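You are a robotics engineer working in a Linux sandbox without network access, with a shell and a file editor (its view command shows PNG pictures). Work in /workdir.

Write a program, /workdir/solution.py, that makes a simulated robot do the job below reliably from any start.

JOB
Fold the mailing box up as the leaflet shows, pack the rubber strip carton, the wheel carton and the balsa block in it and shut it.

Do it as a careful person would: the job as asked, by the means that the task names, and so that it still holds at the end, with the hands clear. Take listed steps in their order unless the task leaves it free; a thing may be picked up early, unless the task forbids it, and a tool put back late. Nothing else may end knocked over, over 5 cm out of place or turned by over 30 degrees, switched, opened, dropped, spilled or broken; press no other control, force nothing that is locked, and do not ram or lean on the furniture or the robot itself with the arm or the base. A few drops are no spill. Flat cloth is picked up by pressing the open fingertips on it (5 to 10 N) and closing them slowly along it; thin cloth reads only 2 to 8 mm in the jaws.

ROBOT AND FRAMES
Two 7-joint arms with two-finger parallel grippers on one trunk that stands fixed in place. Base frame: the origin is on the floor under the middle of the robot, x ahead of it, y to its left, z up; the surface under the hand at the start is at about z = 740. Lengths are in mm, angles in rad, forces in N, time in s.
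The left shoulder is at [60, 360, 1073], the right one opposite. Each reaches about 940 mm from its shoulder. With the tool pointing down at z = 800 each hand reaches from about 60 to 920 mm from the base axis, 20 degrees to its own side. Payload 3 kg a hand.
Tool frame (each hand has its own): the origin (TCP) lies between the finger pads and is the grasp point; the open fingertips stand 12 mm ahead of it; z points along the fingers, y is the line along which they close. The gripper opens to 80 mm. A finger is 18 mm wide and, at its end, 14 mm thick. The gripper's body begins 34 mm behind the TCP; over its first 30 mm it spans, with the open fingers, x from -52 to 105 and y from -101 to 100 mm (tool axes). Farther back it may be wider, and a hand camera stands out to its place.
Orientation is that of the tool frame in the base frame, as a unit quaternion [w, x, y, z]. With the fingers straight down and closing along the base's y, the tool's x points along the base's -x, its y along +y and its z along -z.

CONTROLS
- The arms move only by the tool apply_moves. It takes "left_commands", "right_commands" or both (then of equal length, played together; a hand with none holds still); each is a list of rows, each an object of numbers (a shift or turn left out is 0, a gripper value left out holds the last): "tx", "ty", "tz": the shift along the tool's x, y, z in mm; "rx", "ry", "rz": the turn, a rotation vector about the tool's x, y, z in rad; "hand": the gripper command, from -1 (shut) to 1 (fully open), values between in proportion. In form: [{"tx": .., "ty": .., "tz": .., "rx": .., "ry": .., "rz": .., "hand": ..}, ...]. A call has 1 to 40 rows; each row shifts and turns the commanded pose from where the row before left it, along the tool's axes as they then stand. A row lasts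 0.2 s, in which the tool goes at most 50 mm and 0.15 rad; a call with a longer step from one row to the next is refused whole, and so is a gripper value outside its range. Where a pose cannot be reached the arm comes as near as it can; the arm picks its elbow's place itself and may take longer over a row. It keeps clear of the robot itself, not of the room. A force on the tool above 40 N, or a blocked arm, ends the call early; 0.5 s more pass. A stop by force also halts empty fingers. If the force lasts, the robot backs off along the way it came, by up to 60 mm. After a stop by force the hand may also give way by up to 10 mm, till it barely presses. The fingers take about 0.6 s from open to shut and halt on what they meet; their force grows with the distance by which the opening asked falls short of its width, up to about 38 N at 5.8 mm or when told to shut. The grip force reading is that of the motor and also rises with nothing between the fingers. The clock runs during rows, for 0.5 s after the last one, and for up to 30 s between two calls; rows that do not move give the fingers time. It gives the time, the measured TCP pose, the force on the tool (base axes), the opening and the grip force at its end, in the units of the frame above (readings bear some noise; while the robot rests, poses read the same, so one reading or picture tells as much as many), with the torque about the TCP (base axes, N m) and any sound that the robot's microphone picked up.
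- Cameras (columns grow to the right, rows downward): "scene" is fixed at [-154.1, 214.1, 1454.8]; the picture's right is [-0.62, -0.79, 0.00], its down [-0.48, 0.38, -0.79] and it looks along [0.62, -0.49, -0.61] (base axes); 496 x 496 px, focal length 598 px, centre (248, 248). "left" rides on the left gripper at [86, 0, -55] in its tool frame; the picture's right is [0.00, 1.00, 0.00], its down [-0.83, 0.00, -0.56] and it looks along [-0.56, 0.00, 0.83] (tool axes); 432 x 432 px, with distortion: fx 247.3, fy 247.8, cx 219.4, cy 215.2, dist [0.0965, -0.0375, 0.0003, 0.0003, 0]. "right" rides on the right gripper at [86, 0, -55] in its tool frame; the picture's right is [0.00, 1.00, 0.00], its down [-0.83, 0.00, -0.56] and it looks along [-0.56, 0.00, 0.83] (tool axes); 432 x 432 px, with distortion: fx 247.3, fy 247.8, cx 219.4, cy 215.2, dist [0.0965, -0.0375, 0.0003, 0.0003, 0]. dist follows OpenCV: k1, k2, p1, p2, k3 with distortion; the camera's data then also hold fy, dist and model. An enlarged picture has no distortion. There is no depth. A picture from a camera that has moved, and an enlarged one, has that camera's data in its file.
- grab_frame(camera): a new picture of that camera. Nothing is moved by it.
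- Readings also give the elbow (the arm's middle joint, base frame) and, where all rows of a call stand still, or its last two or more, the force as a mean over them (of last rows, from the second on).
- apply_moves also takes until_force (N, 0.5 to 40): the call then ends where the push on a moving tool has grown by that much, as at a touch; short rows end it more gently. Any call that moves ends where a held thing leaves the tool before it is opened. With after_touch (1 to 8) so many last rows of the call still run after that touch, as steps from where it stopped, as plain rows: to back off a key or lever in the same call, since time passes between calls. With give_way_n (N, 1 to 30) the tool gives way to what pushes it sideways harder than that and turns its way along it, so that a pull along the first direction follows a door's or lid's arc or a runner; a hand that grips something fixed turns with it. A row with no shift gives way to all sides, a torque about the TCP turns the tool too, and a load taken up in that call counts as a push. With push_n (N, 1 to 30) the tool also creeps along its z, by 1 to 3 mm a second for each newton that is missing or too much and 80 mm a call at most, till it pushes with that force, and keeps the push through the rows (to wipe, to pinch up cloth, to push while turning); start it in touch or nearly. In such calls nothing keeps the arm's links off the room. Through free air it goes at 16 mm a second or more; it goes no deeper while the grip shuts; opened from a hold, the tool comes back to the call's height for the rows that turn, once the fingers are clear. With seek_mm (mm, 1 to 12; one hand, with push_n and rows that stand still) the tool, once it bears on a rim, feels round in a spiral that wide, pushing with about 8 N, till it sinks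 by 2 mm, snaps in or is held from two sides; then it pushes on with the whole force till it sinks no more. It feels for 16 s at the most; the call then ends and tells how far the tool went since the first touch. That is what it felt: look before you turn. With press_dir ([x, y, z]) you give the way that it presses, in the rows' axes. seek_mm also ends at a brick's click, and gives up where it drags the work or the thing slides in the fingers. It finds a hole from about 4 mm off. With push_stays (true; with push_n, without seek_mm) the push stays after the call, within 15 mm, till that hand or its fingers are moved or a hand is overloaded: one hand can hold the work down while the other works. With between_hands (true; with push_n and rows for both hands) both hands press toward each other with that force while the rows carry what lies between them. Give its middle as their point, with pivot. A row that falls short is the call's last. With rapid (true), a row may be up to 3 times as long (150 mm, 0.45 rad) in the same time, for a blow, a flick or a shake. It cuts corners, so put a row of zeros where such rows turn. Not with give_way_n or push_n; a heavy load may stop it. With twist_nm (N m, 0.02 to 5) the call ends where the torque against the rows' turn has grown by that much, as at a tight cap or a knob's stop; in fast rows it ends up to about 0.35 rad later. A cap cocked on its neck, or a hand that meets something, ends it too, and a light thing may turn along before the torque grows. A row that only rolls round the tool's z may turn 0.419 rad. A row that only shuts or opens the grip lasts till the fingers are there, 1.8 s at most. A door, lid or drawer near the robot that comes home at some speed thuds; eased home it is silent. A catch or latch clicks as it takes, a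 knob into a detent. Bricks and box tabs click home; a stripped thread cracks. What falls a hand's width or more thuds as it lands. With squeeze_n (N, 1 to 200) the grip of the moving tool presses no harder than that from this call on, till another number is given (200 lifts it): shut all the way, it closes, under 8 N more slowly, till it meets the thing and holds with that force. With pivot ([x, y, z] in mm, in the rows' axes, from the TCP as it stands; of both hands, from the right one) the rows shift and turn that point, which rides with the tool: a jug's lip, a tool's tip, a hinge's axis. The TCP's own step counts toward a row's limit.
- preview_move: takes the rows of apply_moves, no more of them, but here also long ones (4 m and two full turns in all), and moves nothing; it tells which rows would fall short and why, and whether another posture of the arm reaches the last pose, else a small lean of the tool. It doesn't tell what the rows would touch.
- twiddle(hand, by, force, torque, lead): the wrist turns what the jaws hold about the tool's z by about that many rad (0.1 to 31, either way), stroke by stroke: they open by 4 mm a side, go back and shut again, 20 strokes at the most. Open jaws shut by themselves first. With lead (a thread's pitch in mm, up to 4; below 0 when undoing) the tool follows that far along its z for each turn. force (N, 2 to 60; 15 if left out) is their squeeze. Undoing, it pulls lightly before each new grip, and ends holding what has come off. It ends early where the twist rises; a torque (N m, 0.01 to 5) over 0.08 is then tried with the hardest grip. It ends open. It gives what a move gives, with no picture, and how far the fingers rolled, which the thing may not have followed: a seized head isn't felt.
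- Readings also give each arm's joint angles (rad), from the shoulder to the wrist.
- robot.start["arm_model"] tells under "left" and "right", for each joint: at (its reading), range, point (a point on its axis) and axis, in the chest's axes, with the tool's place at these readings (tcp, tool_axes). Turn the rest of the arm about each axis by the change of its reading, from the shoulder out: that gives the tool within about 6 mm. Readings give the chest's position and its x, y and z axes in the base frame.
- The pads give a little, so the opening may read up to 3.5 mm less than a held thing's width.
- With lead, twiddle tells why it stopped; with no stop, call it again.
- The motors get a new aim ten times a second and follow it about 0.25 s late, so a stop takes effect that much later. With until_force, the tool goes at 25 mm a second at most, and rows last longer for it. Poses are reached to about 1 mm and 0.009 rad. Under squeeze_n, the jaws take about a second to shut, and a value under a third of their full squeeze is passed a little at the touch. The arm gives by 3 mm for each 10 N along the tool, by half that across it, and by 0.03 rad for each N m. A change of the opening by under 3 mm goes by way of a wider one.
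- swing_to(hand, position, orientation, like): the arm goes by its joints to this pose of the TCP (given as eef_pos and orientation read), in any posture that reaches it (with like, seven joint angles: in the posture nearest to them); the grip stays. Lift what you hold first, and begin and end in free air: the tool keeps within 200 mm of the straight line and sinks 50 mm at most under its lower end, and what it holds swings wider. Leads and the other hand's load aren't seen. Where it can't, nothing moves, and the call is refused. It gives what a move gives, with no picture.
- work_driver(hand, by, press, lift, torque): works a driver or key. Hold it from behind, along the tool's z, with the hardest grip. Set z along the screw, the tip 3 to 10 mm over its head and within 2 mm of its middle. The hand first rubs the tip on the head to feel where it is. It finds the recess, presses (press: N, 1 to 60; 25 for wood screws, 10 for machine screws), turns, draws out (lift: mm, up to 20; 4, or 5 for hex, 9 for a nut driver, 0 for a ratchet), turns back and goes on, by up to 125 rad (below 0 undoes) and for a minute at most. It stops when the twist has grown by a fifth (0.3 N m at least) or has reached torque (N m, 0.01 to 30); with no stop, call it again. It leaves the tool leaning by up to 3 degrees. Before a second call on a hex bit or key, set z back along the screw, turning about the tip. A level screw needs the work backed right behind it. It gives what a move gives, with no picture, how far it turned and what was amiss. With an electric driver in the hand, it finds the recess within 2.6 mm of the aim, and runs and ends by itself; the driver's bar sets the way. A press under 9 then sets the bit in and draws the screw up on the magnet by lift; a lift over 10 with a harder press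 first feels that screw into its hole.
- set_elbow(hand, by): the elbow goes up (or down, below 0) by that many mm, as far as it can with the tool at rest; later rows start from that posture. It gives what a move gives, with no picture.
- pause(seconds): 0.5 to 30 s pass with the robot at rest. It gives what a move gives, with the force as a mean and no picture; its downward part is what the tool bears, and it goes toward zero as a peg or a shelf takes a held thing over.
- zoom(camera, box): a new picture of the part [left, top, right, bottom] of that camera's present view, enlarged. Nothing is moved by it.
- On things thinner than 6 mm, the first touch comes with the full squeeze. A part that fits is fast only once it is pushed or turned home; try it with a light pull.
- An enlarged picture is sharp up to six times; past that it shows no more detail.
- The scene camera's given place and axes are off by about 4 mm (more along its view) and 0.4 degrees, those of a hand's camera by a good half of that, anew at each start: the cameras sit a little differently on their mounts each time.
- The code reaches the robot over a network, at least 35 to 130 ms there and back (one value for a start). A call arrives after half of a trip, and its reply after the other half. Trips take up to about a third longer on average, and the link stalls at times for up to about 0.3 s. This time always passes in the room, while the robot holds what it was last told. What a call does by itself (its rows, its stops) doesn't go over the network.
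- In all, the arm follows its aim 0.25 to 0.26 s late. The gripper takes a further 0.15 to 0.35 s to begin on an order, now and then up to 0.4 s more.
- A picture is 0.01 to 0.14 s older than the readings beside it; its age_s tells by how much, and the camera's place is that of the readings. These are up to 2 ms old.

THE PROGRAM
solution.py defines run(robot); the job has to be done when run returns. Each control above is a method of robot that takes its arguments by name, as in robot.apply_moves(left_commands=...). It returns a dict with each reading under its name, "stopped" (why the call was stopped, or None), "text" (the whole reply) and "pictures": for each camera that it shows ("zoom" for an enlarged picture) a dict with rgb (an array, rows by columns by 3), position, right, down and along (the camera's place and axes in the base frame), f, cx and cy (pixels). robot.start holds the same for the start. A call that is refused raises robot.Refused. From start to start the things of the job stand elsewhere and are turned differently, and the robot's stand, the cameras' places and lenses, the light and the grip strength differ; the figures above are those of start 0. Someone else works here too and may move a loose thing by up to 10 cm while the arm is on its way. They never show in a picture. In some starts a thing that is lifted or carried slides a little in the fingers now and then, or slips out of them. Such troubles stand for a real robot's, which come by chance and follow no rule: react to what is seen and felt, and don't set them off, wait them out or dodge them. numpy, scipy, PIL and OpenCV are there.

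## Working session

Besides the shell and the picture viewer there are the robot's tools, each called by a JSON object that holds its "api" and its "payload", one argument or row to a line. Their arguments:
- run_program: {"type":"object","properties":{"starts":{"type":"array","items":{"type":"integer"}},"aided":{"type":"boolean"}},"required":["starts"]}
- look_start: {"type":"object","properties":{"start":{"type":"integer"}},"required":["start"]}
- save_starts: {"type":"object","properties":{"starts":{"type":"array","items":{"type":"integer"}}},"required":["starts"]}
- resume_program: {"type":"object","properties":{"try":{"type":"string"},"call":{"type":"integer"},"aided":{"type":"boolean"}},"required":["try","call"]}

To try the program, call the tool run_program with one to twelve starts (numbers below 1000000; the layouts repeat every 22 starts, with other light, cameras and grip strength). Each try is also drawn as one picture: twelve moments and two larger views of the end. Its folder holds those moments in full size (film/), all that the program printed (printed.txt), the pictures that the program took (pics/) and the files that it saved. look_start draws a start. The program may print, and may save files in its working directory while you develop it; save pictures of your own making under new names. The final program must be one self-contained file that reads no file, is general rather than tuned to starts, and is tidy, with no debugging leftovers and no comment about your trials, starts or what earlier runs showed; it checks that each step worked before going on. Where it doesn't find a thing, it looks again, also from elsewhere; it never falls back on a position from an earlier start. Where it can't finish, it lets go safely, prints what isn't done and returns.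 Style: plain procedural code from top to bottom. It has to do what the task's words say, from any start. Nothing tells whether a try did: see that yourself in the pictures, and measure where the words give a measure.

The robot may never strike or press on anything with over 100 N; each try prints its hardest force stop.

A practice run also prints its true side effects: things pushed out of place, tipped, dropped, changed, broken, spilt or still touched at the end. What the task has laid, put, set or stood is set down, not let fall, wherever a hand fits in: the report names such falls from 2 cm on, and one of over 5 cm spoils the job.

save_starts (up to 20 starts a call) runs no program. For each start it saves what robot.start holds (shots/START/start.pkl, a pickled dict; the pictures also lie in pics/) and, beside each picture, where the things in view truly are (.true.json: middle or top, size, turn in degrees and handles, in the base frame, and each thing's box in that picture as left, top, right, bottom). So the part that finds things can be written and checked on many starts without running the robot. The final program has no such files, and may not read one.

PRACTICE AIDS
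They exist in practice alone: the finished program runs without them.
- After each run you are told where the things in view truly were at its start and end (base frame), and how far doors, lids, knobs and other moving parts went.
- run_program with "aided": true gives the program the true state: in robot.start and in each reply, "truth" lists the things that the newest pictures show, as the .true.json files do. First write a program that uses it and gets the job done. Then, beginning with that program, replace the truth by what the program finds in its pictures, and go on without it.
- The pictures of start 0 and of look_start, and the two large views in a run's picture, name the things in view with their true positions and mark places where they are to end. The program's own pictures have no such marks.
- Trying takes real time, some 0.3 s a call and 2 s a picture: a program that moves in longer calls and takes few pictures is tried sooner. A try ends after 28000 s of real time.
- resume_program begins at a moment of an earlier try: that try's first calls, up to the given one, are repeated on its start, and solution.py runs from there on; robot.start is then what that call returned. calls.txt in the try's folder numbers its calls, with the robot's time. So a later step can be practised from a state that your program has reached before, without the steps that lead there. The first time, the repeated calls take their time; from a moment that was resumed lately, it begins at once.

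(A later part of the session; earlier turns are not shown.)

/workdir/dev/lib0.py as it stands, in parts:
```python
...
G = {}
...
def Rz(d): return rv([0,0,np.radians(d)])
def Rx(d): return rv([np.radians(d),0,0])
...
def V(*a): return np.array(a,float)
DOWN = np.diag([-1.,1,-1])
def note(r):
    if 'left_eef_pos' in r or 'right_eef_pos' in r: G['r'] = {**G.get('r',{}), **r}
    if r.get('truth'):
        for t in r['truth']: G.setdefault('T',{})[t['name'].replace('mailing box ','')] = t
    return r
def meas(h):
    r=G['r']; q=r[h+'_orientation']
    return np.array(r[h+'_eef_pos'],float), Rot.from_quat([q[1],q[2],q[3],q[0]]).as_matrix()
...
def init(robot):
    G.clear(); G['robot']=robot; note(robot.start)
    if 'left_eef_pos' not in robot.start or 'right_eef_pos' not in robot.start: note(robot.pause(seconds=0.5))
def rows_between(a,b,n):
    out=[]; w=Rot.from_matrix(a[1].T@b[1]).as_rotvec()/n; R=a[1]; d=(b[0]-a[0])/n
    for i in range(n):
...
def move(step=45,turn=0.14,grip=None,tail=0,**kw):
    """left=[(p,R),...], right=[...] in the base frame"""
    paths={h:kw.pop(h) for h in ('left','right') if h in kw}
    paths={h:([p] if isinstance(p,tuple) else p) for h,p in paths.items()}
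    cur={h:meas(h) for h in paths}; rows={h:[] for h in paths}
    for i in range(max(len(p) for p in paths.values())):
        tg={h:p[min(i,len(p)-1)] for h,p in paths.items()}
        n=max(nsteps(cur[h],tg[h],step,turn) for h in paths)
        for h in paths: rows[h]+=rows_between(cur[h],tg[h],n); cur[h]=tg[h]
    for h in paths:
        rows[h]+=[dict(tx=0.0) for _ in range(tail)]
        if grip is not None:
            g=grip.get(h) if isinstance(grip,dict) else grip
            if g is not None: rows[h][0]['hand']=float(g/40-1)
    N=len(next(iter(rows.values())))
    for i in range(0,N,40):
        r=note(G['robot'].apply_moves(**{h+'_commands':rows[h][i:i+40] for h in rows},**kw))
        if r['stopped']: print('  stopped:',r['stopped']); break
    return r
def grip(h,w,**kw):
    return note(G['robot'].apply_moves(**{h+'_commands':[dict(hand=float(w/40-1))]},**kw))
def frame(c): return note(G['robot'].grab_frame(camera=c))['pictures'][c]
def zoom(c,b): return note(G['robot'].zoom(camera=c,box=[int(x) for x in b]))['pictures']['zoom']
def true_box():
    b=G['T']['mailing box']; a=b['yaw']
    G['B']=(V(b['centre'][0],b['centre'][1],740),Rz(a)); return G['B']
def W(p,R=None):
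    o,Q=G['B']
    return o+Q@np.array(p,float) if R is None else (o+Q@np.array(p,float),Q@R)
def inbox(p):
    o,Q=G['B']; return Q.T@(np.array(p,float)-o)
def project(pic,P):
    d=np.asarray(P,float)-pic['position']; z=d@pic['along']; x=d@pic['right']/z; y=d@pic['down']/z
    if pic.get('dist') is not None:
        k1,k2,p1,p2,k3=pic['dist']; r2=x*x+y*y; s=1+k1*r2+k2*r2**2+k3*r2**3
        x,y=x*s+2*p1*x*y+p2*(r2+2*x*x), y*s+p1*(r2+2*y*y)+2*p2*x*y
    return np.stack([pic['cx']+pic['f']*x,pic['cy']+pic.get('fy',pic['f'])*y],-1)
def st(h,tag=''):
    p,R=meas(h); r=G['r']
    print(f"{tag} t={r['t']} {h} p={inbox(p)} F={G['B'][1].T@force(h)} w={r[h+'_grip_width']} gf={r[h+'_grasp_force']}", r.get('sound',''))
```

{"api": "run_program", "payload": {
  "starts": [9],
  "aided": true
}}

```text
start 9: the program ran to its end; ended at 20 s after 20 calls; force stops 0; side effects: none; picture: runs/004_start9/film.png
truly, at the start (base frame, mm): mailing box middle [555.0, 170.0, 741.0], turned -6.0 degrees; rubber strip carton middle [435.0, -98.0, 754.0], turned -69.0 degrees; mailing box inside top [555.0, 172.0, 743.0], turned -6.0 degrees; wheel carton middle [573.0, -171.0, 753.0], turned 136.0 degrees; balsa block middle [555.0, -82.0, 752.0], turned 163.0 degrees; mailing box back wall middle [565.0, 271.0, 741.0], turned to -0.0 degrees (shut 90.0, open 0.0); mailing box lid middle [574.0, 367.0, 741.0], turned to 0.0 degrees (shut 90.0, open 0.0); mailing box right back ear middle [683.0, 259.0, 741.0], turned to 0.0 degrees (shut 90.0, open 0.0); mailing box right lid wing middle [683.0, 359.0, 741.0], turned to 0.0 degrees (shut 90.0, open 0.0); mailing box left back ear middle [446.0, 283.0, 741.0], turned to 0.0 degrees (shut 90.0, open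 0.0); mailing box left lid wing middle [466.0, 381.0, 741.0], turned to 0.0 degrees (shut 90.0, open 0.0); polishing cloth middle [443.0, -361.0, 754.0], its own corners [[332.0, -288.0, 755.0], [358.0, -375.0, 741.0], [558.0, -382.0, 741.0], [502.0, -273.0, 741.0]], 38% lying open; mailing box lid flap middle [583.0, 459.0, 741.0], turned to 0.0 degrees (shut 90.0, open 0.0); mailing box right side middle [673.0, 158.0, 741.0], turned to 0.0 degrees (shut 90.0, open 0.0); mailing box left side middle [436.0, 182.0, 741.0], turned to 0.0 degrees (shut 90.0, open 0.0); box leaflet middle [827.0, 112.0, 873.0], turned -97.0 degrees
truly, at the end (base frame, mm): mailing box middle [555.0, 170.0, 741.0], turned -6.0 degrees; rubber strip carton middle [435.0, -98.0, 754.0], turned -69.0 degrees; mailing box inside top [555.0, 172.0, 743.0], turned -6.0 degrees; wheel carton middle [573.0, -171.0, 753.0], turned 136.0 degrees; balsa block middle [555.0, -82.0, 752.0], turned 163.0 degrees; mailing box front wall middle [544.0, 69.0, 741.0], turned to -0.0 degrees (shut 90.0, open 0.0); mailing box wall top middle [542.0, 43.0, 741.0], turned to -0.0 degrees (shut 90.0, open 0.0); mailing box inner wall middle [539.0, 18.0, 741.0], turned to 0.0 degrees (shut 90.0, open 0.0); mailing box left front ear middle [426.0, 78.0, 741.0], turned to -0.0 degrees (shut 90.0, open 0.0); mailing box right front ear middle [663.0, 54.0, 741.0], turned to -0.0 degrees (shut 90.0, open 0.0); mailing box left side middle [436.0, 182.0, 741.0], turned to 0.0 degrees (shut 90.0, open 0.0); mailing box right side middle [673.0, 158.0, 741.0], turned to 0.0 degrees (shut 90.0, open 0.0); mailing box back wall middle [565.0, 271.0, 741.0], turned to -0.0 degrees (shut 90.0, open 0.0); mailing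 box left back ear middle [446.0, 283.0, 741.0], turned to 0.0 degrees (shut 90.0, open 0.0); box leaflet middle [827.0, 112.0, 873.0], turned -97.0 degrees; mailing box right back ear middle [683.0, 259.0, 741.0], turned to 0.0 degrees (shut 90.0, open 0.0)
truly, parts that move: mailing box back wall turns from 90 (shut) to 0 (open) degrees: -0 at the start, -0 to -0 on the way, -0 at the end; mailing box lid turns from 90 (shut) to 0 (open) degrees: 0 at the start, 0 to 0 on the way, 0 at the end; mailing box right back ear turns from 90 (shut) to 0 (open) degrees: 0 at the start, 0 to 0 on the way, 0 at the end; mailing box right lid wing turns from 90 (shut) to 0 (open) degrees: 0 at the start, 0 to 0 on the way, 0 at the end; mailing box left back ear turns from 90 (shut) to 0 (open) degrees: 0 at the start, 0 to 0 on the way, 0 at the end; mailing box left lid wing turns from 90 (shut) to 0 (open) degrees: 0 at the start, 0 to 0 on the way, 0 at the end; mailing box lid flap turns from 90 (shut) to 0 (open) degrees: 0 at the start, 0 to 0 on the way, 0 at the end; mailing box right side turns from 90 (shut) to 0 (open) degrees: 0 at the start, 0 to 0 on the way, 0 at the end
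, -0.3, -0.3]
left_ft_torque: [0.02, -0.03, -0.04]
left_grip_width: 80.1
left_grasp_force: 0.1
left_joint angles: [-0.012, 0.497, 0.026, 1.588, -0.063, 1.655, -0.077]
left_elbow: [282.5, 360.0, 1312.2]
right_eef_pos: [550.7, -244.7, 1054.2]
right_orientation: [0.0, 0.0, 1.0, 0.0]
right_ft_force: [0.1, 0.5, 0.0]
right_ft_torque: [0.02, -0.02, 0.01]
right_grip_width: 80.0
right_grasp_force: 0.0
right_joint angles: [0.131, -0.11, 0.098, 2.243, 0.012, 1.009, 0.222]
right_elbow: [103.7, -345.0, 1395.0]
left joints allow a turn about the tool's z of: [4.189, -2.269]
chest position: [-0.2, -0.2, 1073.0]
chest axes: [[1.0, 0.0, 0.0001], [0.0, 1.0, 0.0002], [-0.0001, -0.0002, 1.0]] []
[[-0.  -1.   0. ]
 [-0.6  0.   0.8]
 [-0.8  0.  -0.6]]
t: 10.0
left_eef_pos: [519.8, 59.9, 1002.5]
left_orientation: [0.001, 0.001, 1.0, 0.002]
left_ft_force: [0.2, -0.3, 0.3]
left_ft_torque: [0.01, 0.01, 0.02]
left_grip_width: 80.1
left_grasp_force: 0.1
left_joint angles: [0.321, 0.084, 0.262, 2.154, -0.031, 0.906, 0.599]
left_elbow: [152.2, 305.5, 1381.9]
right_eef_pos: [519.4, -76.3, 1051.4]
right_orientation: [-0.333, 0.625, -0.625, -0.329]
right_ft_force: [-0.7, 0.2, 0.0]
right_ft_torque: [0.03, 0.0, 0.01]
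right_grip_width: 80.0
right_grasp_force: 0.1
right_joint angles: [0.501, -0.065, -0.152, 2.351, 1.267, 0.939, -2.086]
right_elbow: [120.4, -340.4, 1393.6]
right joints allow a turn about the tool's z of: [4.014, -1.571]
chest position: [-0.2, -0.1, 1073.0]
chest axes: [[1.0, 0.0, 0.0001], [0.0, 1.0, 0.0001], [-0.0001, -0.0001, 1.0]]
t: 17.0
left_eef_pos: [520.2, 57.4, 998.4]
left_orientation: [0.0, -0.707, 0.707, 0.001]
left_ft_force: [0.3, -1.1, -1.1]
left_mean force: [0.07, 0.02, 0.3]
left_ft_torque: [-0.02, -0.01, -0.02]
left_grip_width: 0.0
left_grasp_force: 17.9
left_joint angles: [1.941, 0.744, -1.532, 2.093, 0.822, 1.171, 1.595]
left_elbow: [59.2, 129.2, 1306.5]
right_eef_pos: [519.6, -76.2, 1051.4]
right_orientation: [0.332, -0.624, 0.626, 0.33]
right_ft_force: [0.0, -1.2, 0.1]
right_mean force: [0.09, 0.27, 0.09]
right_ft_torque: [-0.03, 0.01, 0.03]
right_grip_width: 80.0
right_grasp_force: 0.0
right_joint angles: [0.499, -0.063, -0.152, 2.351, 1.267, 0.939, -2.082]
right_elbow: [120.4, -340.4, 1393.6]
left joints allow a turn about the tool's z of: [5.585, -0.524]
chest position: [-0.1, -0.0, 1073.0]
chest axes: [[1.0, 0.0, 0.0], [0.0, 1.0, 0.0], [0.0, 0.0, 1.0]]
(array([521.1,  60. , 999.8]), array([[-1.,  0., -0.],
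       [ 0.,  1., -0.],
       [-0., -0., -1.]]))
```

```bash
cd /workdir; cat > dev/mont.py <<'EOF'
import sys, glob, numpy as np
from PIL import Image, ImageDraw
def montage(files,out,cols=3,size=496):
    ims=[]
    for f in files:
        im=Image.open(f).convert('RGB').resize((size,size),Image.LANCZOS); ImageDraw.Draw(im).text((3,3),f.split('/')[-1][:-4],fill=(255,255,0)); ims.append(np.array(im))
    cols=min(cols,len(ims))
    while len(ims)%cols: ims.append(np.zeros_like(ims[0]))
    Image.fromarray(np.vstack([np.hstack(ims[i:i+cols]) for i in range(0,len(ims),cols)])).save(out)
if __name__=='__main__':
    run=sys.argv[1]
    d=sorted(glob.glob('/workdir/runs/*'))[-1] if run=='l' else glob.glob(f'/workdir/runs/{int(run):03d}_*')[0]
    cols=int(sys.argv[2]); size=int(sys.argv[3])
    files=[f for f in sorted(glob.glob(d+'/pics/*.png')) if not f.split('/')[-1].startswith('000')]
    if len(sys.argv)>4: files=eval('files'+sys.argv[4]) if sys.argv[4][0]=='[' else [files[int(i)] for i in sys.argv[4].split(',')]
    print(d,len(files)); montage(files,'/tmp/a.png',cols,size)
EOF
python3 dev/mont.py l 4 400
```

```text
/workdir/runs/004_start9 12
```

View /tmp/a.png

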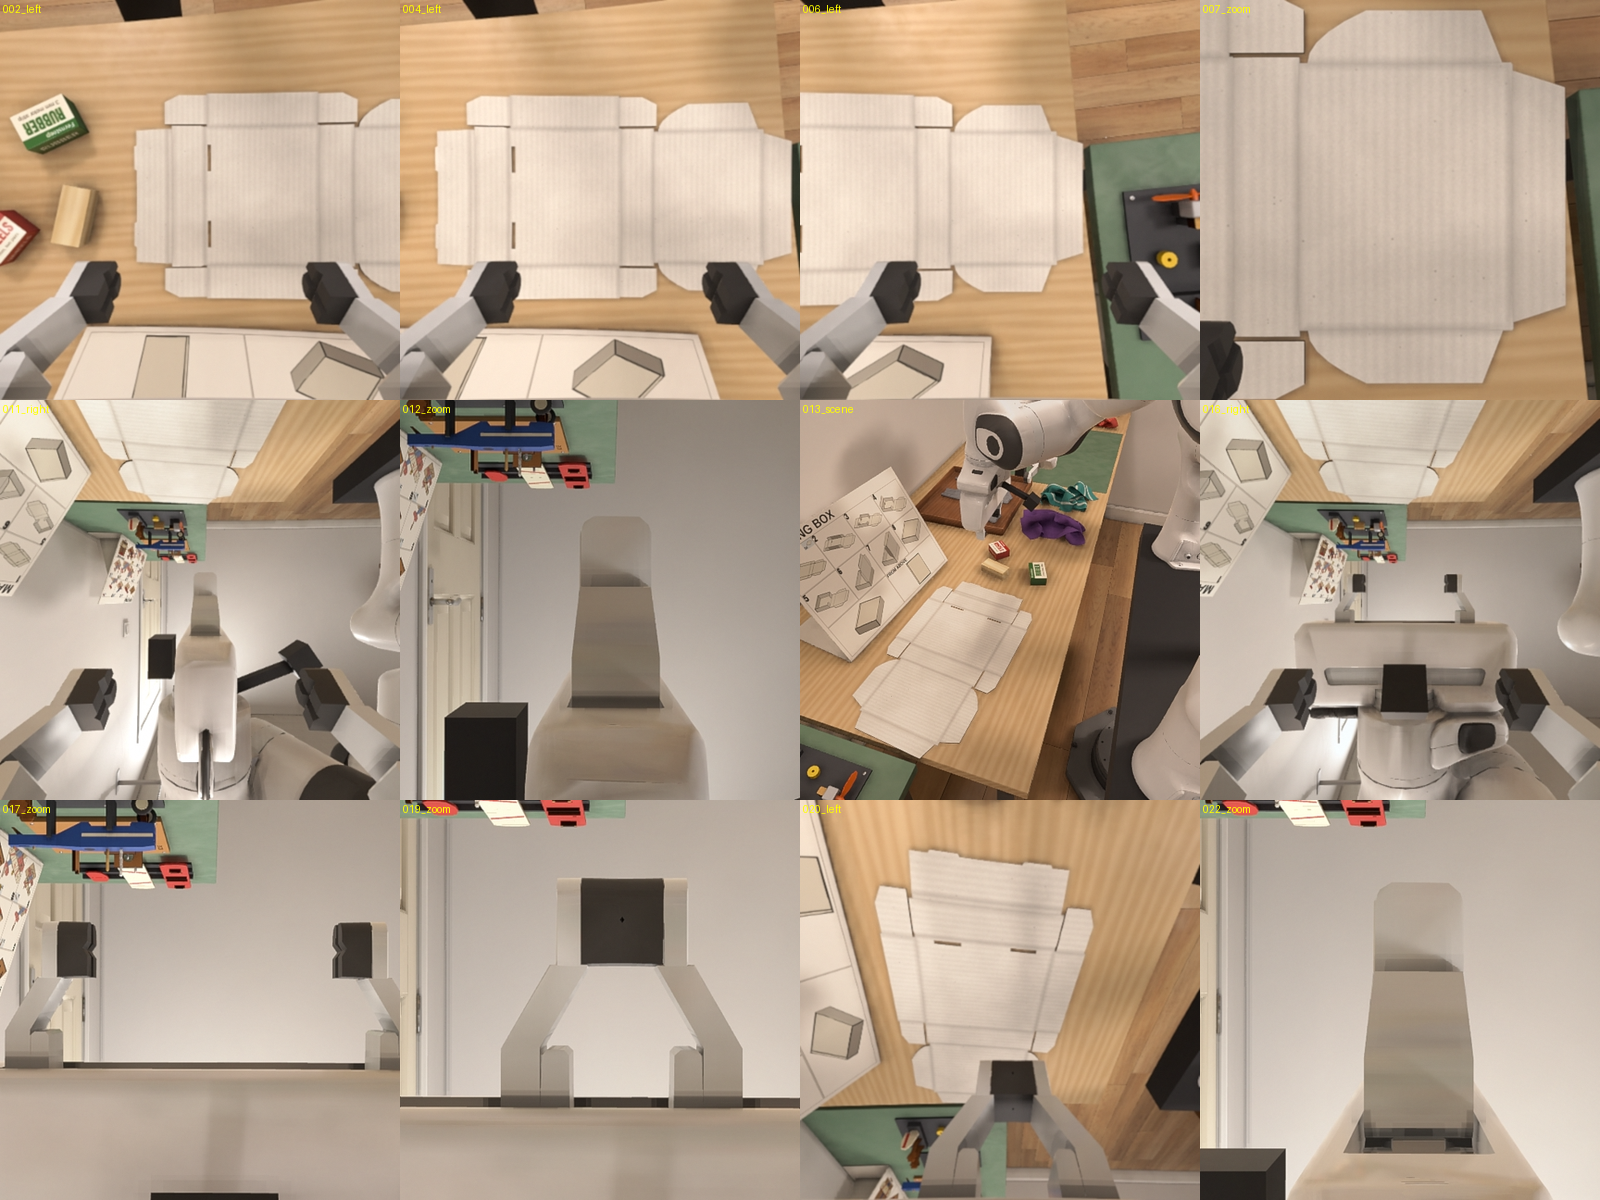

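```bash
cd /workdir; cat > /tmp/rect.py <<'EOF'
import sys; sys.path.insert(0,'/workdir/dev')
from lib0 import *
def load(f):
    j=json.load(open(f+'.json')); p={k:(np.array(v) if isinstance(v,list) else v) for k,v in j.items()}; p['rgb']=np.array(Image.open(f+'.png').convert('RGB')); return p
G['B']=(V(555,170,740),Rz(-5.6))
s=3
xs=np.arange(-160,160,1/s); ys=np.arange(-195,325,1/s)
Y,X=np.meshgrid(ys,xs)
P=np.stack([X,Y,np.full_like(X,3)],-1)@G['B'][1].T+G['B'][0]
out=None
for f,sel in [('002_left',Y<30),('004_left',(Y>=30)&(Y<90)),('006_left',Y>=90)]:
    pic=load('runs/004_start9/pics/'+f); uv=project(pic,P).astype(np.float32)
    im=cv2.remap(pic['rgb'],uv[...,0]-.5,uv[...,1]-.5,cv2.INTER_CUBIC)
    if out is None: out=im
    out[sel]=im[sel]
out=out.copy()
for y in range(-180,321,20):
    u=int((y+195)*s); cv2.line(out,(u,0),(u,959),(0,0,255),1) if y%100==0 else None; cv2.line(out,(u,0),(u,8),(0,0,0),1); cv2.putText(out,str(y),(u-12,20),0,0.35,(0,0,0))
for x in range(-140,141,20):
    v=int((x+160)*s); cv2.line(out,(0,v),(1559,v),(0,0,255),1) if x%100==0 else None; cv2.line(out,(0,v),(8,v),(0,0,0),1); cv2.putText(out,str(x),(10,v+3),0,0.35,(0,0,0))
Image.fromarray(out).save('/tmp/a.png')
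EOF
python3 /tmp/rect.py
```

```text
(no output)
```

View /tmp/a.png

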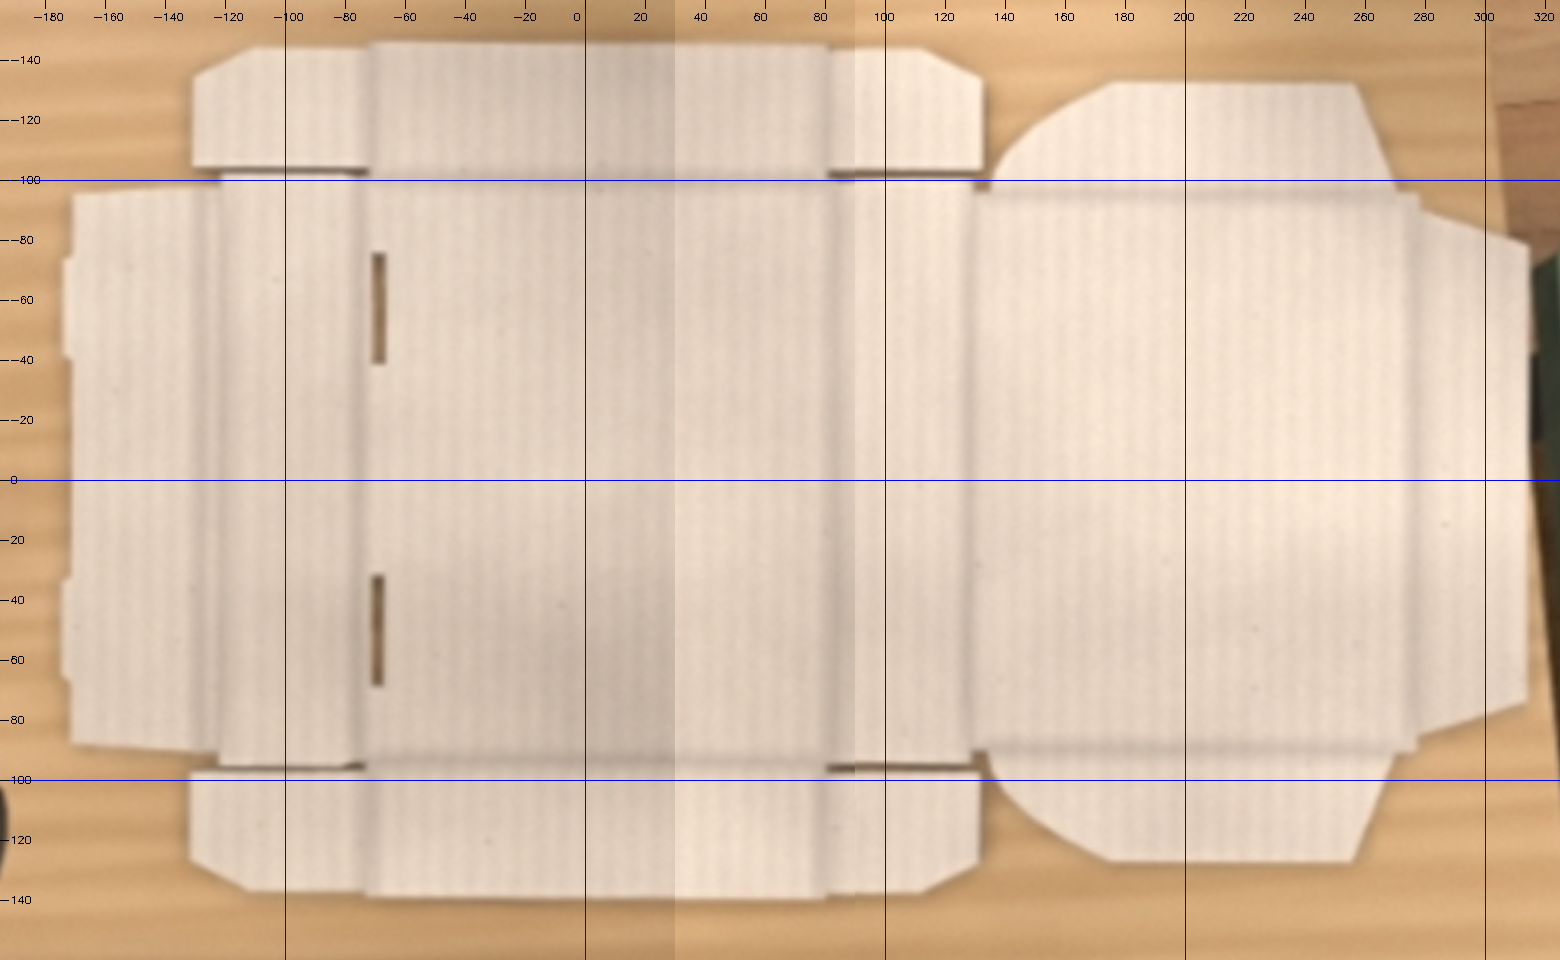

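```bash
cd /workdir/dev; cat >> lib0.py <<'EOF'
SHORT={'left side':'LS','right side':'RS','left front ear':'LFE','right front ear':'RFE','left back ear':'LBE','right back ear':'RBE','front wall':'FW','wall top':'WT','inner wall':'IW','back wall':'BW','lid':'LID','left lid wing':'LW','right lid wing':'RW','lid flap':'FL'}
def ang(tag=''):
    T={t['name'].replace('mailing box ',''):t for t in G['last'].get('truth',[])}
    s=' '.join(f"{SHORT[k]}={T[k]['now']:.0f}" for k in SHORT if k in T)
    b=T.get('mailing box')
    print('   ',tag,s, (f"box {inbox(b['centre'])} yaw {b['yaw']} tilt {b['tilt']}" if b else ''))
def touch_down(h,f=3,depth=15,**kw):
    p,R=meas(h); return move(**{h:(p-V(0,0,depth),R)},step=2,until_force=f,**kw)
EOF
sed -i "s/^def note(r):/def note(r):\n    G['last']=r/" lib0.py
cat > e2.py <<'EOF'
def run(robot):
    init(robot); true_box(); G['B']=(V(555,170,740),Rz(-5.6))
    RL=Rz(-90)@DOWN
    RL=Rx(-25)@RL
    RR=DOWN@Rz(0)
    RR=Rz(90)@DOWN
    move(left=W((0,100,120),RL),right=W((-170,-40,150),RR),grip=0)
    frame('scene'); ang()
    move(left=W((0,60,28),RL)); r=touch_down('left'); print(r['text'])
    r=note(robot.apply_moves(left_commands=[dict(tx=0)]*5,push_n=15,push_stays=True,press_dir=list(RL.T@V(0,0,-1)))); print(r['text'])
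    move(right=W((-165,-40,22),RR)); touch_down('right'); st('right','table')
    p,R=meas('right'); z0=inbox(p)[2]
    move(right=W((-165,-40,z0+1.0),RR)); st('right')
    move(right=W((-150,-40,z0+1.0),RR),step=1,until_force=5); st('right','edge'); st('left'); ang()
    p=inbox(meas('right')[0]); x0=p[0]
    for a in (5,10,15,20,30):
        t=np.radians(a)
        move(right=W((x0+45*(1-np.cos(t))+0.5,-40,z0+1+45*np.sin(t)),RR),step=2); st('right',a); ang()
    frame('scene'); ang()
    frame('right'); ang()
EOF
./mk lib0.py e2.py
```

```text
(no output)
```

{"api": "run_program", "payload": {
  "starts": [9],
  "aided": true
}}

```text
start 9: the program ran to its end; ended at 22 s after 16 calls; force stops 0; side effects: spares pack is still touched; picture: runs/005_start9/film.png
truly, at the start (base frame, mm): mailing box middle [555.0, 170.0, 741.0], turned -6.0 degrees; rubber strip carton middle [435.0, -98.0, 754.0], turned -69.0 degrees; mailing box inside top [555.0, 172.0, 743.0], turned -6.0 degrees; wheel carton middle [573.0, -171.0, 753.0], turned 136.0 degrees; balsa block middle [555.0, -82.0, 752.0], turned 163.0 degrees; mailing box back wall middle [565.0, 271.0, 741.0], turned to -0.0 degrees (shut 90.0, open 0.0); mailing box lid middle [574.0, 367.0, 741.0], turned to 0.0 degrees (shut 90.0, open 0.0); mailing box right back ear middle [683.0, 259.0, 741.0], turned to 0.0 degrees (shut 90.0, open 0.0); mailing box right lid wing middle [683.0, 359.0, 741.0], turned to 0.0 degrees (shut 90.0, open 0.0); mailing box left back ear middle [446.0, 283.0, 741.0], turned to 0.0 degrees (shut 90.0, open 0.0); mailing box left lid wing middle [466.0, 381.0, 741.0], turned to 0.0 degrees (shut 90.0, open 0.0); polishing cloth middle [443.0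, -361.0, 754.0], its own corners [[332.0, -288.0, 755.0], [358.0, -375.0, 741.0], [558.0, -382.0, 741.0], [502.0, -273.0, 741.0]], 38% lying open; mailing box lid flap middle [583.0, 459.0, 741.0], turned to 0.0 degrees (shut 90.0, open 0.0); mailing box right side middle [673.0, 158.0, 741.0], turned to 0.0 degrees (shut 90.0, open 0.0); mailing box left side middle [436.0, 182.0, 741.0], turned to 0.0 degrees (shut 90.0, open 0.0); box leaflet middle [827.0, 112.0, 873.0], turned -97.0 degrees
truly, at the end (base frame, mm): mailing box middle [555.0, 170.0, 741.0], turned -6.0 degrees; mailing box inside top [556.0, 172.0, 743.0], turned -6.0 degrees; wheel carton middle [573.0, -171.0, 753.0], turned 136.0 degrees; balsa block middle [555.0, -82.0, 752.0], turned 163.0 degrees; mailing box back wall middle [565.0, 271.0, 741.0], turned to 0.1 degrees (shut 90.0, open 0.0); mailing box left side middle [437.0, 182.0, 742.0], turned to 0.2 degrees (shut 90.0, open 0.0); mailing box left front ear middle [427.0, 78.0, 742.0], turned to 0.0 degrees (shut 90.0, open 0.0); mailing box right back ear middle [684.0, 259.0, 742.0], turned to 0.1 degrees (shut 90.0, open 0.0); mailing box left back ear middle [447.0, 282.0, 742.0], turned to 0.1 degrees (shut 90.0, open 0.0); mailing box right side middle [674.0, 159.0, 742.0], turned to 0.1 degrees (shut 90.0, open 0.0); mailing box lid middle [575.0, 367.0, 741.0], turned to -0.1 degrees (shut 90.0, open 0.0); mailing box front wall middle [546.0, 69.0, 742.0], turned to -0.0 degrees (shut 90.0, open 0.0); mailing box wall top middle [543.0, 43.0, 742.0], turned to -0.0 degrees (shut 90.0, open 0.0); mailing box right lid wing middle [684.0, 360.0, 741.0], turned to 0.0 degrees (shut 90.0, open 0.0); mailing box left lid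 wing middle [466.0, 381.0, 741.0], turned to 0.0 degrees (shut 90.0, open 0.0); mailing box inner wall middle [541.0, 18.0, 742.0], turned to -0.0 degrees (shut 90.0, open 0.0)
truly, parts that move: mailing box back wall turns from 90 (shut) to 0 (open) degrees: -0 at the start, -0 to 0.1 on the way, 0.1 at the end; mailing box lid turns from 90 (shut) to 0 (open) degrees: 0 at the start, -0.1 to 0 on the way, -0.1 at the end; mailing box right back ear turns from 90 (shut) to 0 (open) degrees: 0 at the start, 0 to 0.1 on the way, 0.1 at the end; mailing box right lid wing turns from 90 (shut) to 0 (open) degrees: 0 at the start, 0 to 0 on the way, 0 at the end; mailing box left back ear turns from 90 (shut) to 0 (open) degrees: 0 at the start, 0 to 0.1 on the way, 0.1 at the end; mailing box left lid wing turns from 90 (shut) to 0 (open) degrees: 0 at the start, 0 to 0 on the way, 0 at the end; mailing box lid flap turns from 90 (shut) to 0 (open) degrees: 0 at the start, 0 to 0 on the way, 0 at the end; mailing box right side turns from 90 (shut) to 0 (open) degrees: 0 at the start, 0 to 0.1 on the way, 0.1 at the end
0.05, 0.03, 0.0]
left_grip_width: 0.1
left_grasp_force: 18.2
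left_joint angles: [-0.01, 0.559, 0.211, 2.241, 0.822, 0.449, -2.264]
left_elbow: [295.0, 345.2, 1296.9]
right_eef_pos: [380.5, 146.2, 890.1]
right_orientation: [0.001, -0.672, 0.741, 0.0]
right_ft_force: [0.2, 0.5, -0.1]
right_mean force: [-0.05, -0.17, -0.04]
right_ft_torque: [0.01, -0.01, -0.01]
right_grip_width: 0.1
right_grasp_force: 18.1
right_joint angles: [0.579, 0.435, 0.442, 2.028, -0.274, 0.733, -0.284]
right_elbow: [207.7, -220.6, 1328.4]
left joints allow a turn about the tool's z of: [2.618, -4.538]
chest position: [-0.4, -0.1, 1073.0]
chest axes: [[1.0, 0.0, 0.0003], [0.0, 1.0, 0.0001], [-0.0003, -0.0001, 1.0]]
  stopped: stopped in row 7 (right hand): the force on the tool changed by as much as was asked; the commanded pose now lies on the row's line, as far along as the tool got
table t=11.3 right p=[-164.4  -39.5   12.4] F=[-0.2  0.4  1.6] w=0.1 gf=18.3 
 t=12.1 right p=[-164.2  -40.8   13.6] F=[ 0.6  0.4 -0.5] w=0.1 gf=18.0 
  stopped: stopped in row 15 (right hand): the force on the tool changed by as much as was asked; the commanded pose now lies on the row's line, as far along as the tool got
edge t=15.8 right p=[-154.6  -39.4   14.6] F=[-0.4  0.1 -0.4] w=0.1 gf=18.1 
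 t=15.8 left p=[ 1.  61.3 17.7] F=[-0.4  0.4 13.8] w=0.1 gf=17.5 
     LS=0 RS=0 LFE=0 LBE=0 RBE=0 FW=-0 WT=-0 BW=0 LID=-0 LW=-0 RW=-0 box [0. 0. 1.] yaw -6.0 tilt 0
5 t=16.7 right p=[-154.7  -40.3   17. ] F=[ 1.  -0.5  0.8] w=0.1 gf=18.4 
     LS=0 RS=0 LFE=0 LBE=0 RBE=0 FW=-0 WT=-0 BW=0 LID=-0 LW=-0 RW=0 box [0. 0. 1.] yaw -6.0 tilt 0
10 t=17.9 right p=[-153.7  -40.5   20.7] F=[ 0.5 -0.2 -0.4] w=0.1 gf=17.9 
     LS=0 RS=0 LFE=0 LBE=0 RBE=0 FW=-0 WT=-0 BW=0 LID=-0 LW=0 RW=0 box [0. 0. 1.] yaw -6.0 tilt 0
15 t=19.0 right p=[-151.9  -39.    24.8] F=[ 0.6  0.3 -0.3] w=0.1 gf=18.0 
     LS=0 RS=0 LFE=0 LBE=0 RBE=0 FW=-0 WT=-0 BW=0 LID=-0 LW=0 RW=0 box [0. 0. 1.] yaw -6.0 tilt 0
20 t=20.2 right p=[-151.3  -40.    28.8] F=[-0.3  0.7 -0.1] w=0.1 gf=18.3 
     LS=0 RS=0 LFE=0 LBE=0 RBE=0 FW=-0 WT=-0 BW=0 LID=-0 LW=0 RW=0 box [0. 0. 1.] yaw -6.0 tilt 0
30 t=21.6 right p=[-147.9  -40.4   36.3] F=[0.2 0.3 0.5] w=0.1 gf=18.3 
     LS=0 RS=0 LFE=0 LBE=0 RBE=0 FW=-0 WT=-0 BW=0 LID=-0 LW=0 RW=0 box [0. 0. 1.] yaw -6.0 tilt 0
     LS=0 RS=0 LBE=0 RBE=0 FW=-0 WT=-0 IW=-0 BW=0 LID=-0 LW=0 RW=0 box [0. 0. 1.] yaw -6.0 tilt 0
     LS=0 RS=0 LFE=0 LBE=0 RBE=0 FW=-0 WT=-0 IW=-0 BW=0 LID=-0 LW=0 RW=0 box [0. 0. 1.] yaw -6.0 tilt 0
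```

```bash
cd /workdir; cat $(ls -d runs/* | tail -1)/printed.txt | grep -v -e chest -e elbow -e joint; python3 dev/mont.py l 3 496
```

```text
     LS=0 RS=0 LFE=-0 LBE=0 RBE=0 FW=-0 BW=-0 LID=0 LW=0 RW=0 FL=0 box [0. 0. 1.] yaw -6.0 tilt 0
  stopped: stopped in row 7 (left hand): the force on the tool changed by as much as was asked; the commanded pose now lies on the row's line, as far along as the tool got
t: 6.5
left_eef_pos: [561.4, 231.0, 758.0]
left_orientation: [0.145, 0.723, 0.657, -0.16]
left_ft_force: [-0.9, -0.2, -0.1]
left_ft_torque: [0.0, 0.0, -0.02]
left_grip_width: 0.1
left_grasp_force: 17.7
right_eef_pos: [380.7, 146.3, 890.0]
right_orientation: [0.001, -0.672, 0.741, 0.0]
right_ft_force: [0.4, 0.2, 0.7]
right_ft_torque: [0.0, 0.0, -0.02]
right_grip_width: 0.1
right_grasp_force: 18.2
stopped in row 7 (left hand): the force on the tool changed by as much as was asked; the commanded pose now lies on the row's line, as far along as the tool got
t: 8.1
left_eef_pos: [561.3, 231.1, 757.7]
left_orientation: [0.147, 0.723, 0.656, -0.159]
left_ft_force: [-3.4, 0.2, 15.3]
left_mean force: [-2.57, 0.55, 13.88]
left_still pressing with: 15
left_ft_torque: [0.05, 0.03, 0.0]
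left_grip_width: 0.1
left_grasp_force: 18.2
right_eef_pos: [380.5, 146.2, 890.1]
right_orientation: [0.001, -0.672, 0.741, 0.0]
right_ft_force: [0.2, 0.5, -0.1]
right_mean force: [-0.05, -0.17, -0.04]
right_ft_torque: [0.01, -0.01, -0.01]
right_grip_width: 0.1
right_grasp_force: 18.1
  stopped: stopped in row 7 (right hand): the force on the tool changed by as much as was asked; the commanded pose now lies on the row's line, as far along as the tool got
table t=11.3 right p=[-164.4  -39.5   12.4] F=[-0.2  0.4  1.6] w=0.1 gf=18.3 
 t=12.1 right p=[-164.2  -40.8   13.6] F=[ 0.6  0.4 -0.5] w=0.1 gf=18.0 
  stopped: stopped in row 15 (right hand): the force on the tool changed by as much as was asked; the commanded pose now lies on the row's line, as far along as the tool got
edge t=15.8 right p=[-154.6  -39.4   14.6] F=[-0.4  0.1 -0.4] w=0.1 gf=18.1 
 t=15.8 left p=[ 1.  61.3 17.7] F=[-0.4  0.4 13.8] w=0.1 gf=17.5 
     LS=0 RS=0 LFE=0 LBE=0 RBE=0 FW=-0 WT=-0 BW=0 LID=-0 LW=-0 RW=-0 box [0. 0. 1.] yaw -6.0 tilt 0
5 t=16.7 right p=[-154.7  -40.3   17. ] F=[ 1.  -0.5  0.8] w=0.1 gf=18.4 
     LS=0 RS=0 LFE=0 LBE=0 RBE=0 FW=-0 WT=-0 BW=0 LID=-0 LW=-0 RW=0 box [0. 0. 1.] yaw -6.0 tilt 0
10 t=17.9 right p=[-153.7  -40.5   20.7] F=[ 0.5 -0.2 -0.4] w=0.1 gf=17.9 
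     LS=0 RS=0 LFE=0 LBE=0 RBE=0 FW=-0 WT=-0 BW=0 LID=-0 LW=0 RW=0 box [0. 0. 1.] yaw -6.0 tilt 0
15 t=19.0 right p=[-151.9  -39.    24.8] F=[ 0.6  0.3 -0.3] w=0.1 gf=18.0 
     LS=0 RS=0 LFE=0 LBE=0 RBE=0 FW=-0 WT=-0 BW=0 LID=-0 LW=0 RW=0 box [0. 0. 1.] yaw -6.0 tilt 0
20 t=20.2 right p=[-151.3  -40.    28.8] F=[-0.3  0.7 -0.1] w=0.1 gf=18.3 
     LS=0 RS=0 LFE=0 LBE=0 RBE=0 FW=-0 WT=-0 BW=0 LID=-0 LW=0 RW=0 box [0. 0. 1.] yaw -6.0 tilt 0
30 t=21.6 right p=[-147.9  -40.4   36.3] F=[0.2 0.3 0.5] w=0.1 gf=18.3 
     LS=0 RS=0 LFE=0 LBE=0 RBE=0 FW=-0 WT=-0 BW=0 LID=-0 LW=0 RW=0 box [0. 0. 1.] yaw -6.0 tilt 0
     LS=0 RS=0 LBE=0 RBE=0 FW=-0 WT=-0 IW=-0 BW=0 LID=-0 LW=0 RW=0 box [0. 0. 1.] yaw -6.0 tilt 0
     LS=0 RS=0 LFE=0 LBE=0 RBE=0 FW=-0 WT=-0 IW=-0 BW=0 LID=-0 LW=0 RW=0 box [0. 0. 1.] yaw -6.0 tilt 0
/workdir/runs/005_start9 3
```

```bash
cd /workdir/dev; python3 - <<'EOF'
s=open('lib0.py').read()
s=s.replace("cur={h:meas(h) for h in paths}; rows","cur={h:G['cmd'][h] for h in paths}; rows")
s=s.replace("        if r['stopped']: print('  stopped:',r['stopped']); break\n    return r","""        if r['stopped']:
            if not kw.get('until_force'): print('  stopped:',r['stopped'])
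            for h in paths: G['cmd'][h]=meas(h)
            return r
    for h in paths: G['cmd'][h]=cur[h]
    return r""")
s=s.replace("note(robot.pause(seconds=0.5))\n","note(robot.pause(seconds=0.5))\n    G['cmd']={h:meas(h) for h in ('left','right')}\n")
s=s.replace("""    print(f"{tag} t={r['t']} {h} p={inbox(p)} F""","""    e=G['B'][1].T@(p-G['cmd'][h][0]); ea=np.degrees(Rot.from_matrix(R@G['cmd'][h][1].T).as_rotvec())
    print(f"{tag} {h[0]} p={inbox(p)} e={e} ea={ea} F""")
s=s.replace("p,R=meas(h); return move(","p,R=G['cmd'][h]; return move(")
open('lib0.py','w').write(s)
EOF
cat > e3.py <<'EOF'
def run(robot):
    init(robot); G['B']=(V(555,170,740),Rz(-5.6))
    RR=Rz(90)@DOWN
    move(left=(V(450,450,1000),DOWN))
    move(right=W((-170,-40,150),RR),grip=0); st('right')
    for i in range(2):
        note(robot.pause(seconds=0.5)); st('right','pause')
    for p in [(-170,-40,50),(-170,-40,49),(-170,-40,48),(-170,-40,47),(-169,-40,47),(-168,-40,47),(-167,-40,47),(-100,-40,47),(-170,-40,47),(-170,-40,47),(-170,-40,47),(-170,-40,20),(-170,-40,12),(-170,-40,11),(-170,-40,10),(-170,-40,9),(-160,-40,9),(-160,-40,30)]:
        move(right=W(p,RR)); st('right',p)
    note(robot.pause(seconds=2)); st('right','pause')
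EOF
./mk lib0.py e3.py
```

```text
(no output)
```

{"api": "run_program", "payload": {
  "starts": [9]
}}

```text
start 9: the program ran to its end; ended at 24 s after 23 calls; force stops 0; side effects: none; picture: runs/006_start9/film.png
truly, at the start (base frame, mm): mailing box middle [555.0, 170.0, 741.0], turned -6.0 degrees; rubber strip carton middle [435.0, -98.0, 754.0], turned -69.0 degrees; mailing box inside top [555.0, 172.0, 743.0], turned -6.0 degrees; wheel carton middle [573.0, -171.0, 753.0], turned 136.0 degrees; balsa block middle [555.0, -82.0, 752.0], turned 163.0 degrees; mailing box back wall middle [565.0, 271.0, 741.0], turned to -0.0 degrees (shut 90.0, open 0.0); mailing box lid middle [574.0, 367.0, 741.0], turned to 0.0 degrees (shut 90.0, open 0.0); mailing box right back ear middle [683.0, 259.0, 741.0], turned to 0.0 degrees (shut 90.0, open 0.0); mailing box right lid wing middle [683.0, 359.0, 741.0], turned to 0.0 degrees (shut 90.0, open 0.0); mailing box left back ear middle [446.0, 283.0, 741.0], turned to 0.0 degrees (shut 90.0, open 0.0); mailing box left lid wing middle [466.0, 381.0, 741.0], turned to 0.0 degrees (shut 90.0, open 0.0); polishing cloth middle [443.0, -361.0, 754.0], its own corners [[332.0, -288.0, 755.0], [358.0, -375.0, 741.0], [558.0, -382.0, 741.0], [502.0, -273.0, 741.0]], 38% lying open; mailing box lid flap middle [583.0, 459.0, 741.0], turned to 0.0 degrees (shut 90.0, open 0.0); mailing box right side middle [673.0, 158.0, 741.0], turned to 0.0 degrees (shut 90.0, open 0.0); mailing box left side middle [436.0, 182.0, 741.0], turned to 0.0 degrees (shut 90.0, open 0.0); box leaflet middle [827.0, 112.0, 873.0], turned -97.0 degrees
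truly, at the end (base frame, mm): mailing box middle [555.0, 170.0, 741.0], turned -6.0 degrees; mailing box inside top [555.0, 172.0, 743.0], turned -6.0 degrees; mailing box left side middle [436.0, 182.0, 741.0], turned to 0.0 degrees (shut 90.0, open 0.0); mailing box left front ear middle [426.0, 78.0, 741.0], turned to -0.0 degrees (shut 90.0, open 0.0); mailing box left back ear middle [446.0, 283.0, 741.0], turned to 0.0 degrees (shut 90.0, open 0.0); mailing box front wall middle [544.0, 69.0, 741.0], turned to -0.0 degrees (shut 90.0, open 0.0); mailing box wall top middle [542.0, 43.0, 741.0], turned to -0.0 degrees (shut 90.0, open 0.0); mailing box inner wall middle [539.0, 18.0, 741.0], turned to 0.0 degrees (shut 90.0, open 0.0); mailing box back wall middle [565.0, 271.0, 741.0], turned to -0.0 degrees (shut 90.0, open 0.0); mailing box left lid wing middle [466.0, 381.0, 741.0], turned to 0.0 degrees (shut 90.0, open 0.0); mailing box right side middle [673.0, 158.0, 741.0], turned to 0.0 degrees (shut 90.0, open 0.0); mailing box right front ear middle [663.0, 54.0, 741.0], turned to -0.0 degrees (shut 90.0, open 0.0); mailing box lid flap middle [583.0, 459.0, 741.0], turned to 0.0 degrees (shut 90.0, open 0.0); mailing box lid middle [574.0, 367.0, 741.0], turned to 0.0 degrees (shut 90.0, open 0.0); mailing box right back ear middle [683.0, 259.0, 741.0], turned to 0.0 degrees (shut 90.0, open 0.0); propeller unit middle [611.0, 600.0, 771.0], turned -90.0 degrees
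truly, parts that move: mailing box back wall turns from 90 (shut) to 0 (open) degrees: -0 at the start, -0 to -0 on the way, -0 at the end; mailing box lid turns from 90 (shut) to 0 (open) degrees: 0 at the start, 0 to 0 on the way, 0 at the end; mailing box right back ear turns from 90 (shut) to 0 (open) degrees: 0 at the start, 0 to 0 on the way, 0 at the end; mailing box right lid wing turns from 90 (shut) to 0 (open) degrees: 0 at the start, 0 to 0 on the way, 0 at the end; mailing box left back ear turns from 90 (shut) to 0 (open) degrees: 0 at the start, 0 to 0 on the way, 0 at the end; mailing box left lid wing turns from 90 (shut) to 0 (open) degrees: 0 at the start, 0 to 0 on the way, 0 at the end; mailing box lid flap turns from 90 (shut) to 0 (open) degrees: 0 at the start, 0 to 0 on the way, 0 at the end; mailing box right side turns from 90 (shut) to 0 (open) degrees: 0 at the start, 0 to 0 on the way, 0 at the end
 r p=[-171.1  -39.3  149.4] e=[-1.1  0.7 -0.6] ea=[0.  0.2 0.1] F=[-0.3 -0.8  0.7] w=0.0 gf=18.0 
pause r p=[-170.1  -38.7  149.4] e=[-0.1  1.3 -0.6] ea=[ 0.2  0.2 -0.1] F=[-0.1 -0.  -0.6] w=0.0 gf=18.5 
pause r p=[-170.1  -38.7  149.4] e=[-0.1  1.3 -0.6] ea=[ 0.2  0.2 -0.1] F=[0.3 0.4 0.1] w=0.0 gf=17.9 
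(-170, -40, 50) r p=[-171.2  -38.2   49.6] e=[-1.2  1.8 -0.4] ea=[ 0.2  0.2 -0.1] F=[0.1 0.  0.2] w=0.0 gf=18.6 
(-170, -40, 49) r p=[-171.1  -38.4   48.5] e=[-1.1  1.6 -0.5] ea=[ 0.2  0.2 -0.1] F=[-0.7  0.3 -0.1] w=0.0 gf=18.4 
(-170, -40, 48) r p=[-171.   -39.4   48.5] e=[-1.   0.6  0.5] ea=[ 0.2  0.2 -0.1] F=[ 0.2 -0.6  0.6] w=0.0 gf=17.8 
(-170, -40, 47) r p=[-170.7  -39.1   46.9] e=[-0.7  0.9 -0.1] ea=[ 0.2  0.2 -0.1] F=[-0.3 -0.3 -0.3] w=0.0 gf=18.2 
(-169, -40, 47) r p=[-169.1  -39.8   47.1] e=[-0.1  0.2  0.1] ea=[ 0.2  0.2 -0.1] F=[-0.6 -0.4 -0.4] w=0.0 gf=18.1 
(-168, -40, 47) r p=[-167.5  -39.9   46.9] e=[ 0.5  0.1 -0.1] ea=[ 0.2  0.2 -0.1] F=[ 1.  -0.7 -0.4] w=0.0 gf=17.7 
(-167, -40, 47) r p=[-167.5  -39.8   47.1] e=[-0.5  0.2  0.1] ea=[ 0.2  0.2 -0.1] F=[-0.1  0.9 -0.7] w=0.0 gf=18.4 
(-100, -40, 47) r p=[-102.2  -41.    47.9] e=[-2.2 -1.   0.9] ea=[0.1 0.4 0. ] F=[-0.8  0.1  0.4] w=0.0 gf=18.0 
(-170, -40, 47) r p=[-169.3  -40.2   48. ] e=[ 0.7 -0.2  1. ] ea=[ 0.2 -0.  -0.2] F=[ 0.1 -0.1 -0.1] w=0.0 gf=17.7 
(-170, -40, 47) r p=[-169.6  -39.7   47.9] e=[0.4 0.3 0.9] ea=[ 0.2  0.2 -0.1] F=[-0.2  0.6  0.2] w=0.0 gf=17.8 
(-170, -40, 47) r p=[-169.6  -39.8   47.9] e=[0.4 0.2 0.9] ea=[ 0.2  0.2 -0.1] F=[ 0.1 -0.3 -1.6] w=0.0 gf=18.5 
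(-170, -40, 20) r p=[-169.4  -39.8   19.5] e=[ 0.6  0.2 -0.5] ea=[ 0.1  0.2 -0.1] F=[-1.1 -0.1 -0.3] w=0.0 gf=18.1 
(-170, -40, 12) r p=[-170.   -40.2   12.7] e=[ 0.  -0.2  0.7] ea=[ 0.1  0.2 -0.1] F=[-0.5 -0.1  0.6] w=0.0 gf=17.9 
(-170, -40, 11) r p=[-169.9  -40.3   12.3] e=[ 0.1 -0.3  1.3] ea=[ 0.2  0.1 -0.1] F=[ 0.4 -0.1  0.9] w=0.0 gf=18.7 
(-170, -40, 10) r p=[-169.9  -40.3   12.3] e=[ 0.1 -0.3  2.3] ea=[ 0.1  0.1 -0.1] F=[-0.3  0.2  3.3] w=0.0 gf=18.4 
(-170, -40, 9) r p=[-169.9  -40.3   12.3] e=[ 0.1 -0.3  3.3] ea=[ 0.1  0.1 -0.1] F=[-0.9 -1.6  6.9] w=0.0 gf=18.0 
(-160, -40, 9) r p=[-163.1  -39.3   12.2] e=[-3.1  0.7  3.2] ea=[0.1 0.1 0. ] F=[-5.4 -0.4  6.4] w=0.0 gf=17.8 
(-160, -40, 30) r p=[-160.4  -41.2   30.4] e=[-0.4 -1.2  0.4] ea=[ 0.1  0.2 -0.1] F=[-0.2 -1.3  0.1] w=0.0 gf=18.1 
pause r p=[-160.5  -41.    30.6] e=[-0.5 -1.   0.6] ea=[ 0.1  0.2 -0.1] F=[ 0.6 -0.2  0. ] w=0.0 gf=17.9
```

```bash
cd /workdir/dev; cat >> lib0.py <<'EOF'
def hold(h,f=15):
    R=G['cmd'][h][1]
    r=note(G['robot'].apply_moves(**{h+'_commands':[dict(tx=0)]*5},push_n=f,push_stays=True,press_dir=[float(x) for x in R.T@V(0,0,-1)]))
    G['cmd'][h]=(meas(h)[0]-V(0,0,f/3.3),R); return r
EOF
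cat > e2.py <<'EOF'
def run(robot):
    init(robot); G['B']=(V(555,170,740),Rz(-5.6))
    RL=Rx(-25)@Rz(-90)@DOWN
    RR=Rz(90)@DOWN
    move(left=W((0,100,120),RL),right=W((-170,-40,150),RR),grip=0)
    frame('scene'); ang()
    move(left=W((0,60,28),RL)); r=touch_down('left'); hold('left',20)
    move(right=W((-159,-40,22),RR)); move(right=W((-159,-40,11),RR)); st('right','table')
    for x in (-157,-155,-153,-151):
        move(right=W((x,-40,11.3),RR)); st('right',x); ang()
    x0=-151
    for a in (3,6,10,15,20,30,45):
        t=np.radians(a)
        move(right=W((x0+45*(1-np.cos(t)),-40,11.3+45*np.sin(t)),RR),step=2); st('right',a); ang()
    frame('scene'); ang()
    frame('right'); ang()
EOF
./mk lib0.py e2.py
```

```text
(no output)
```

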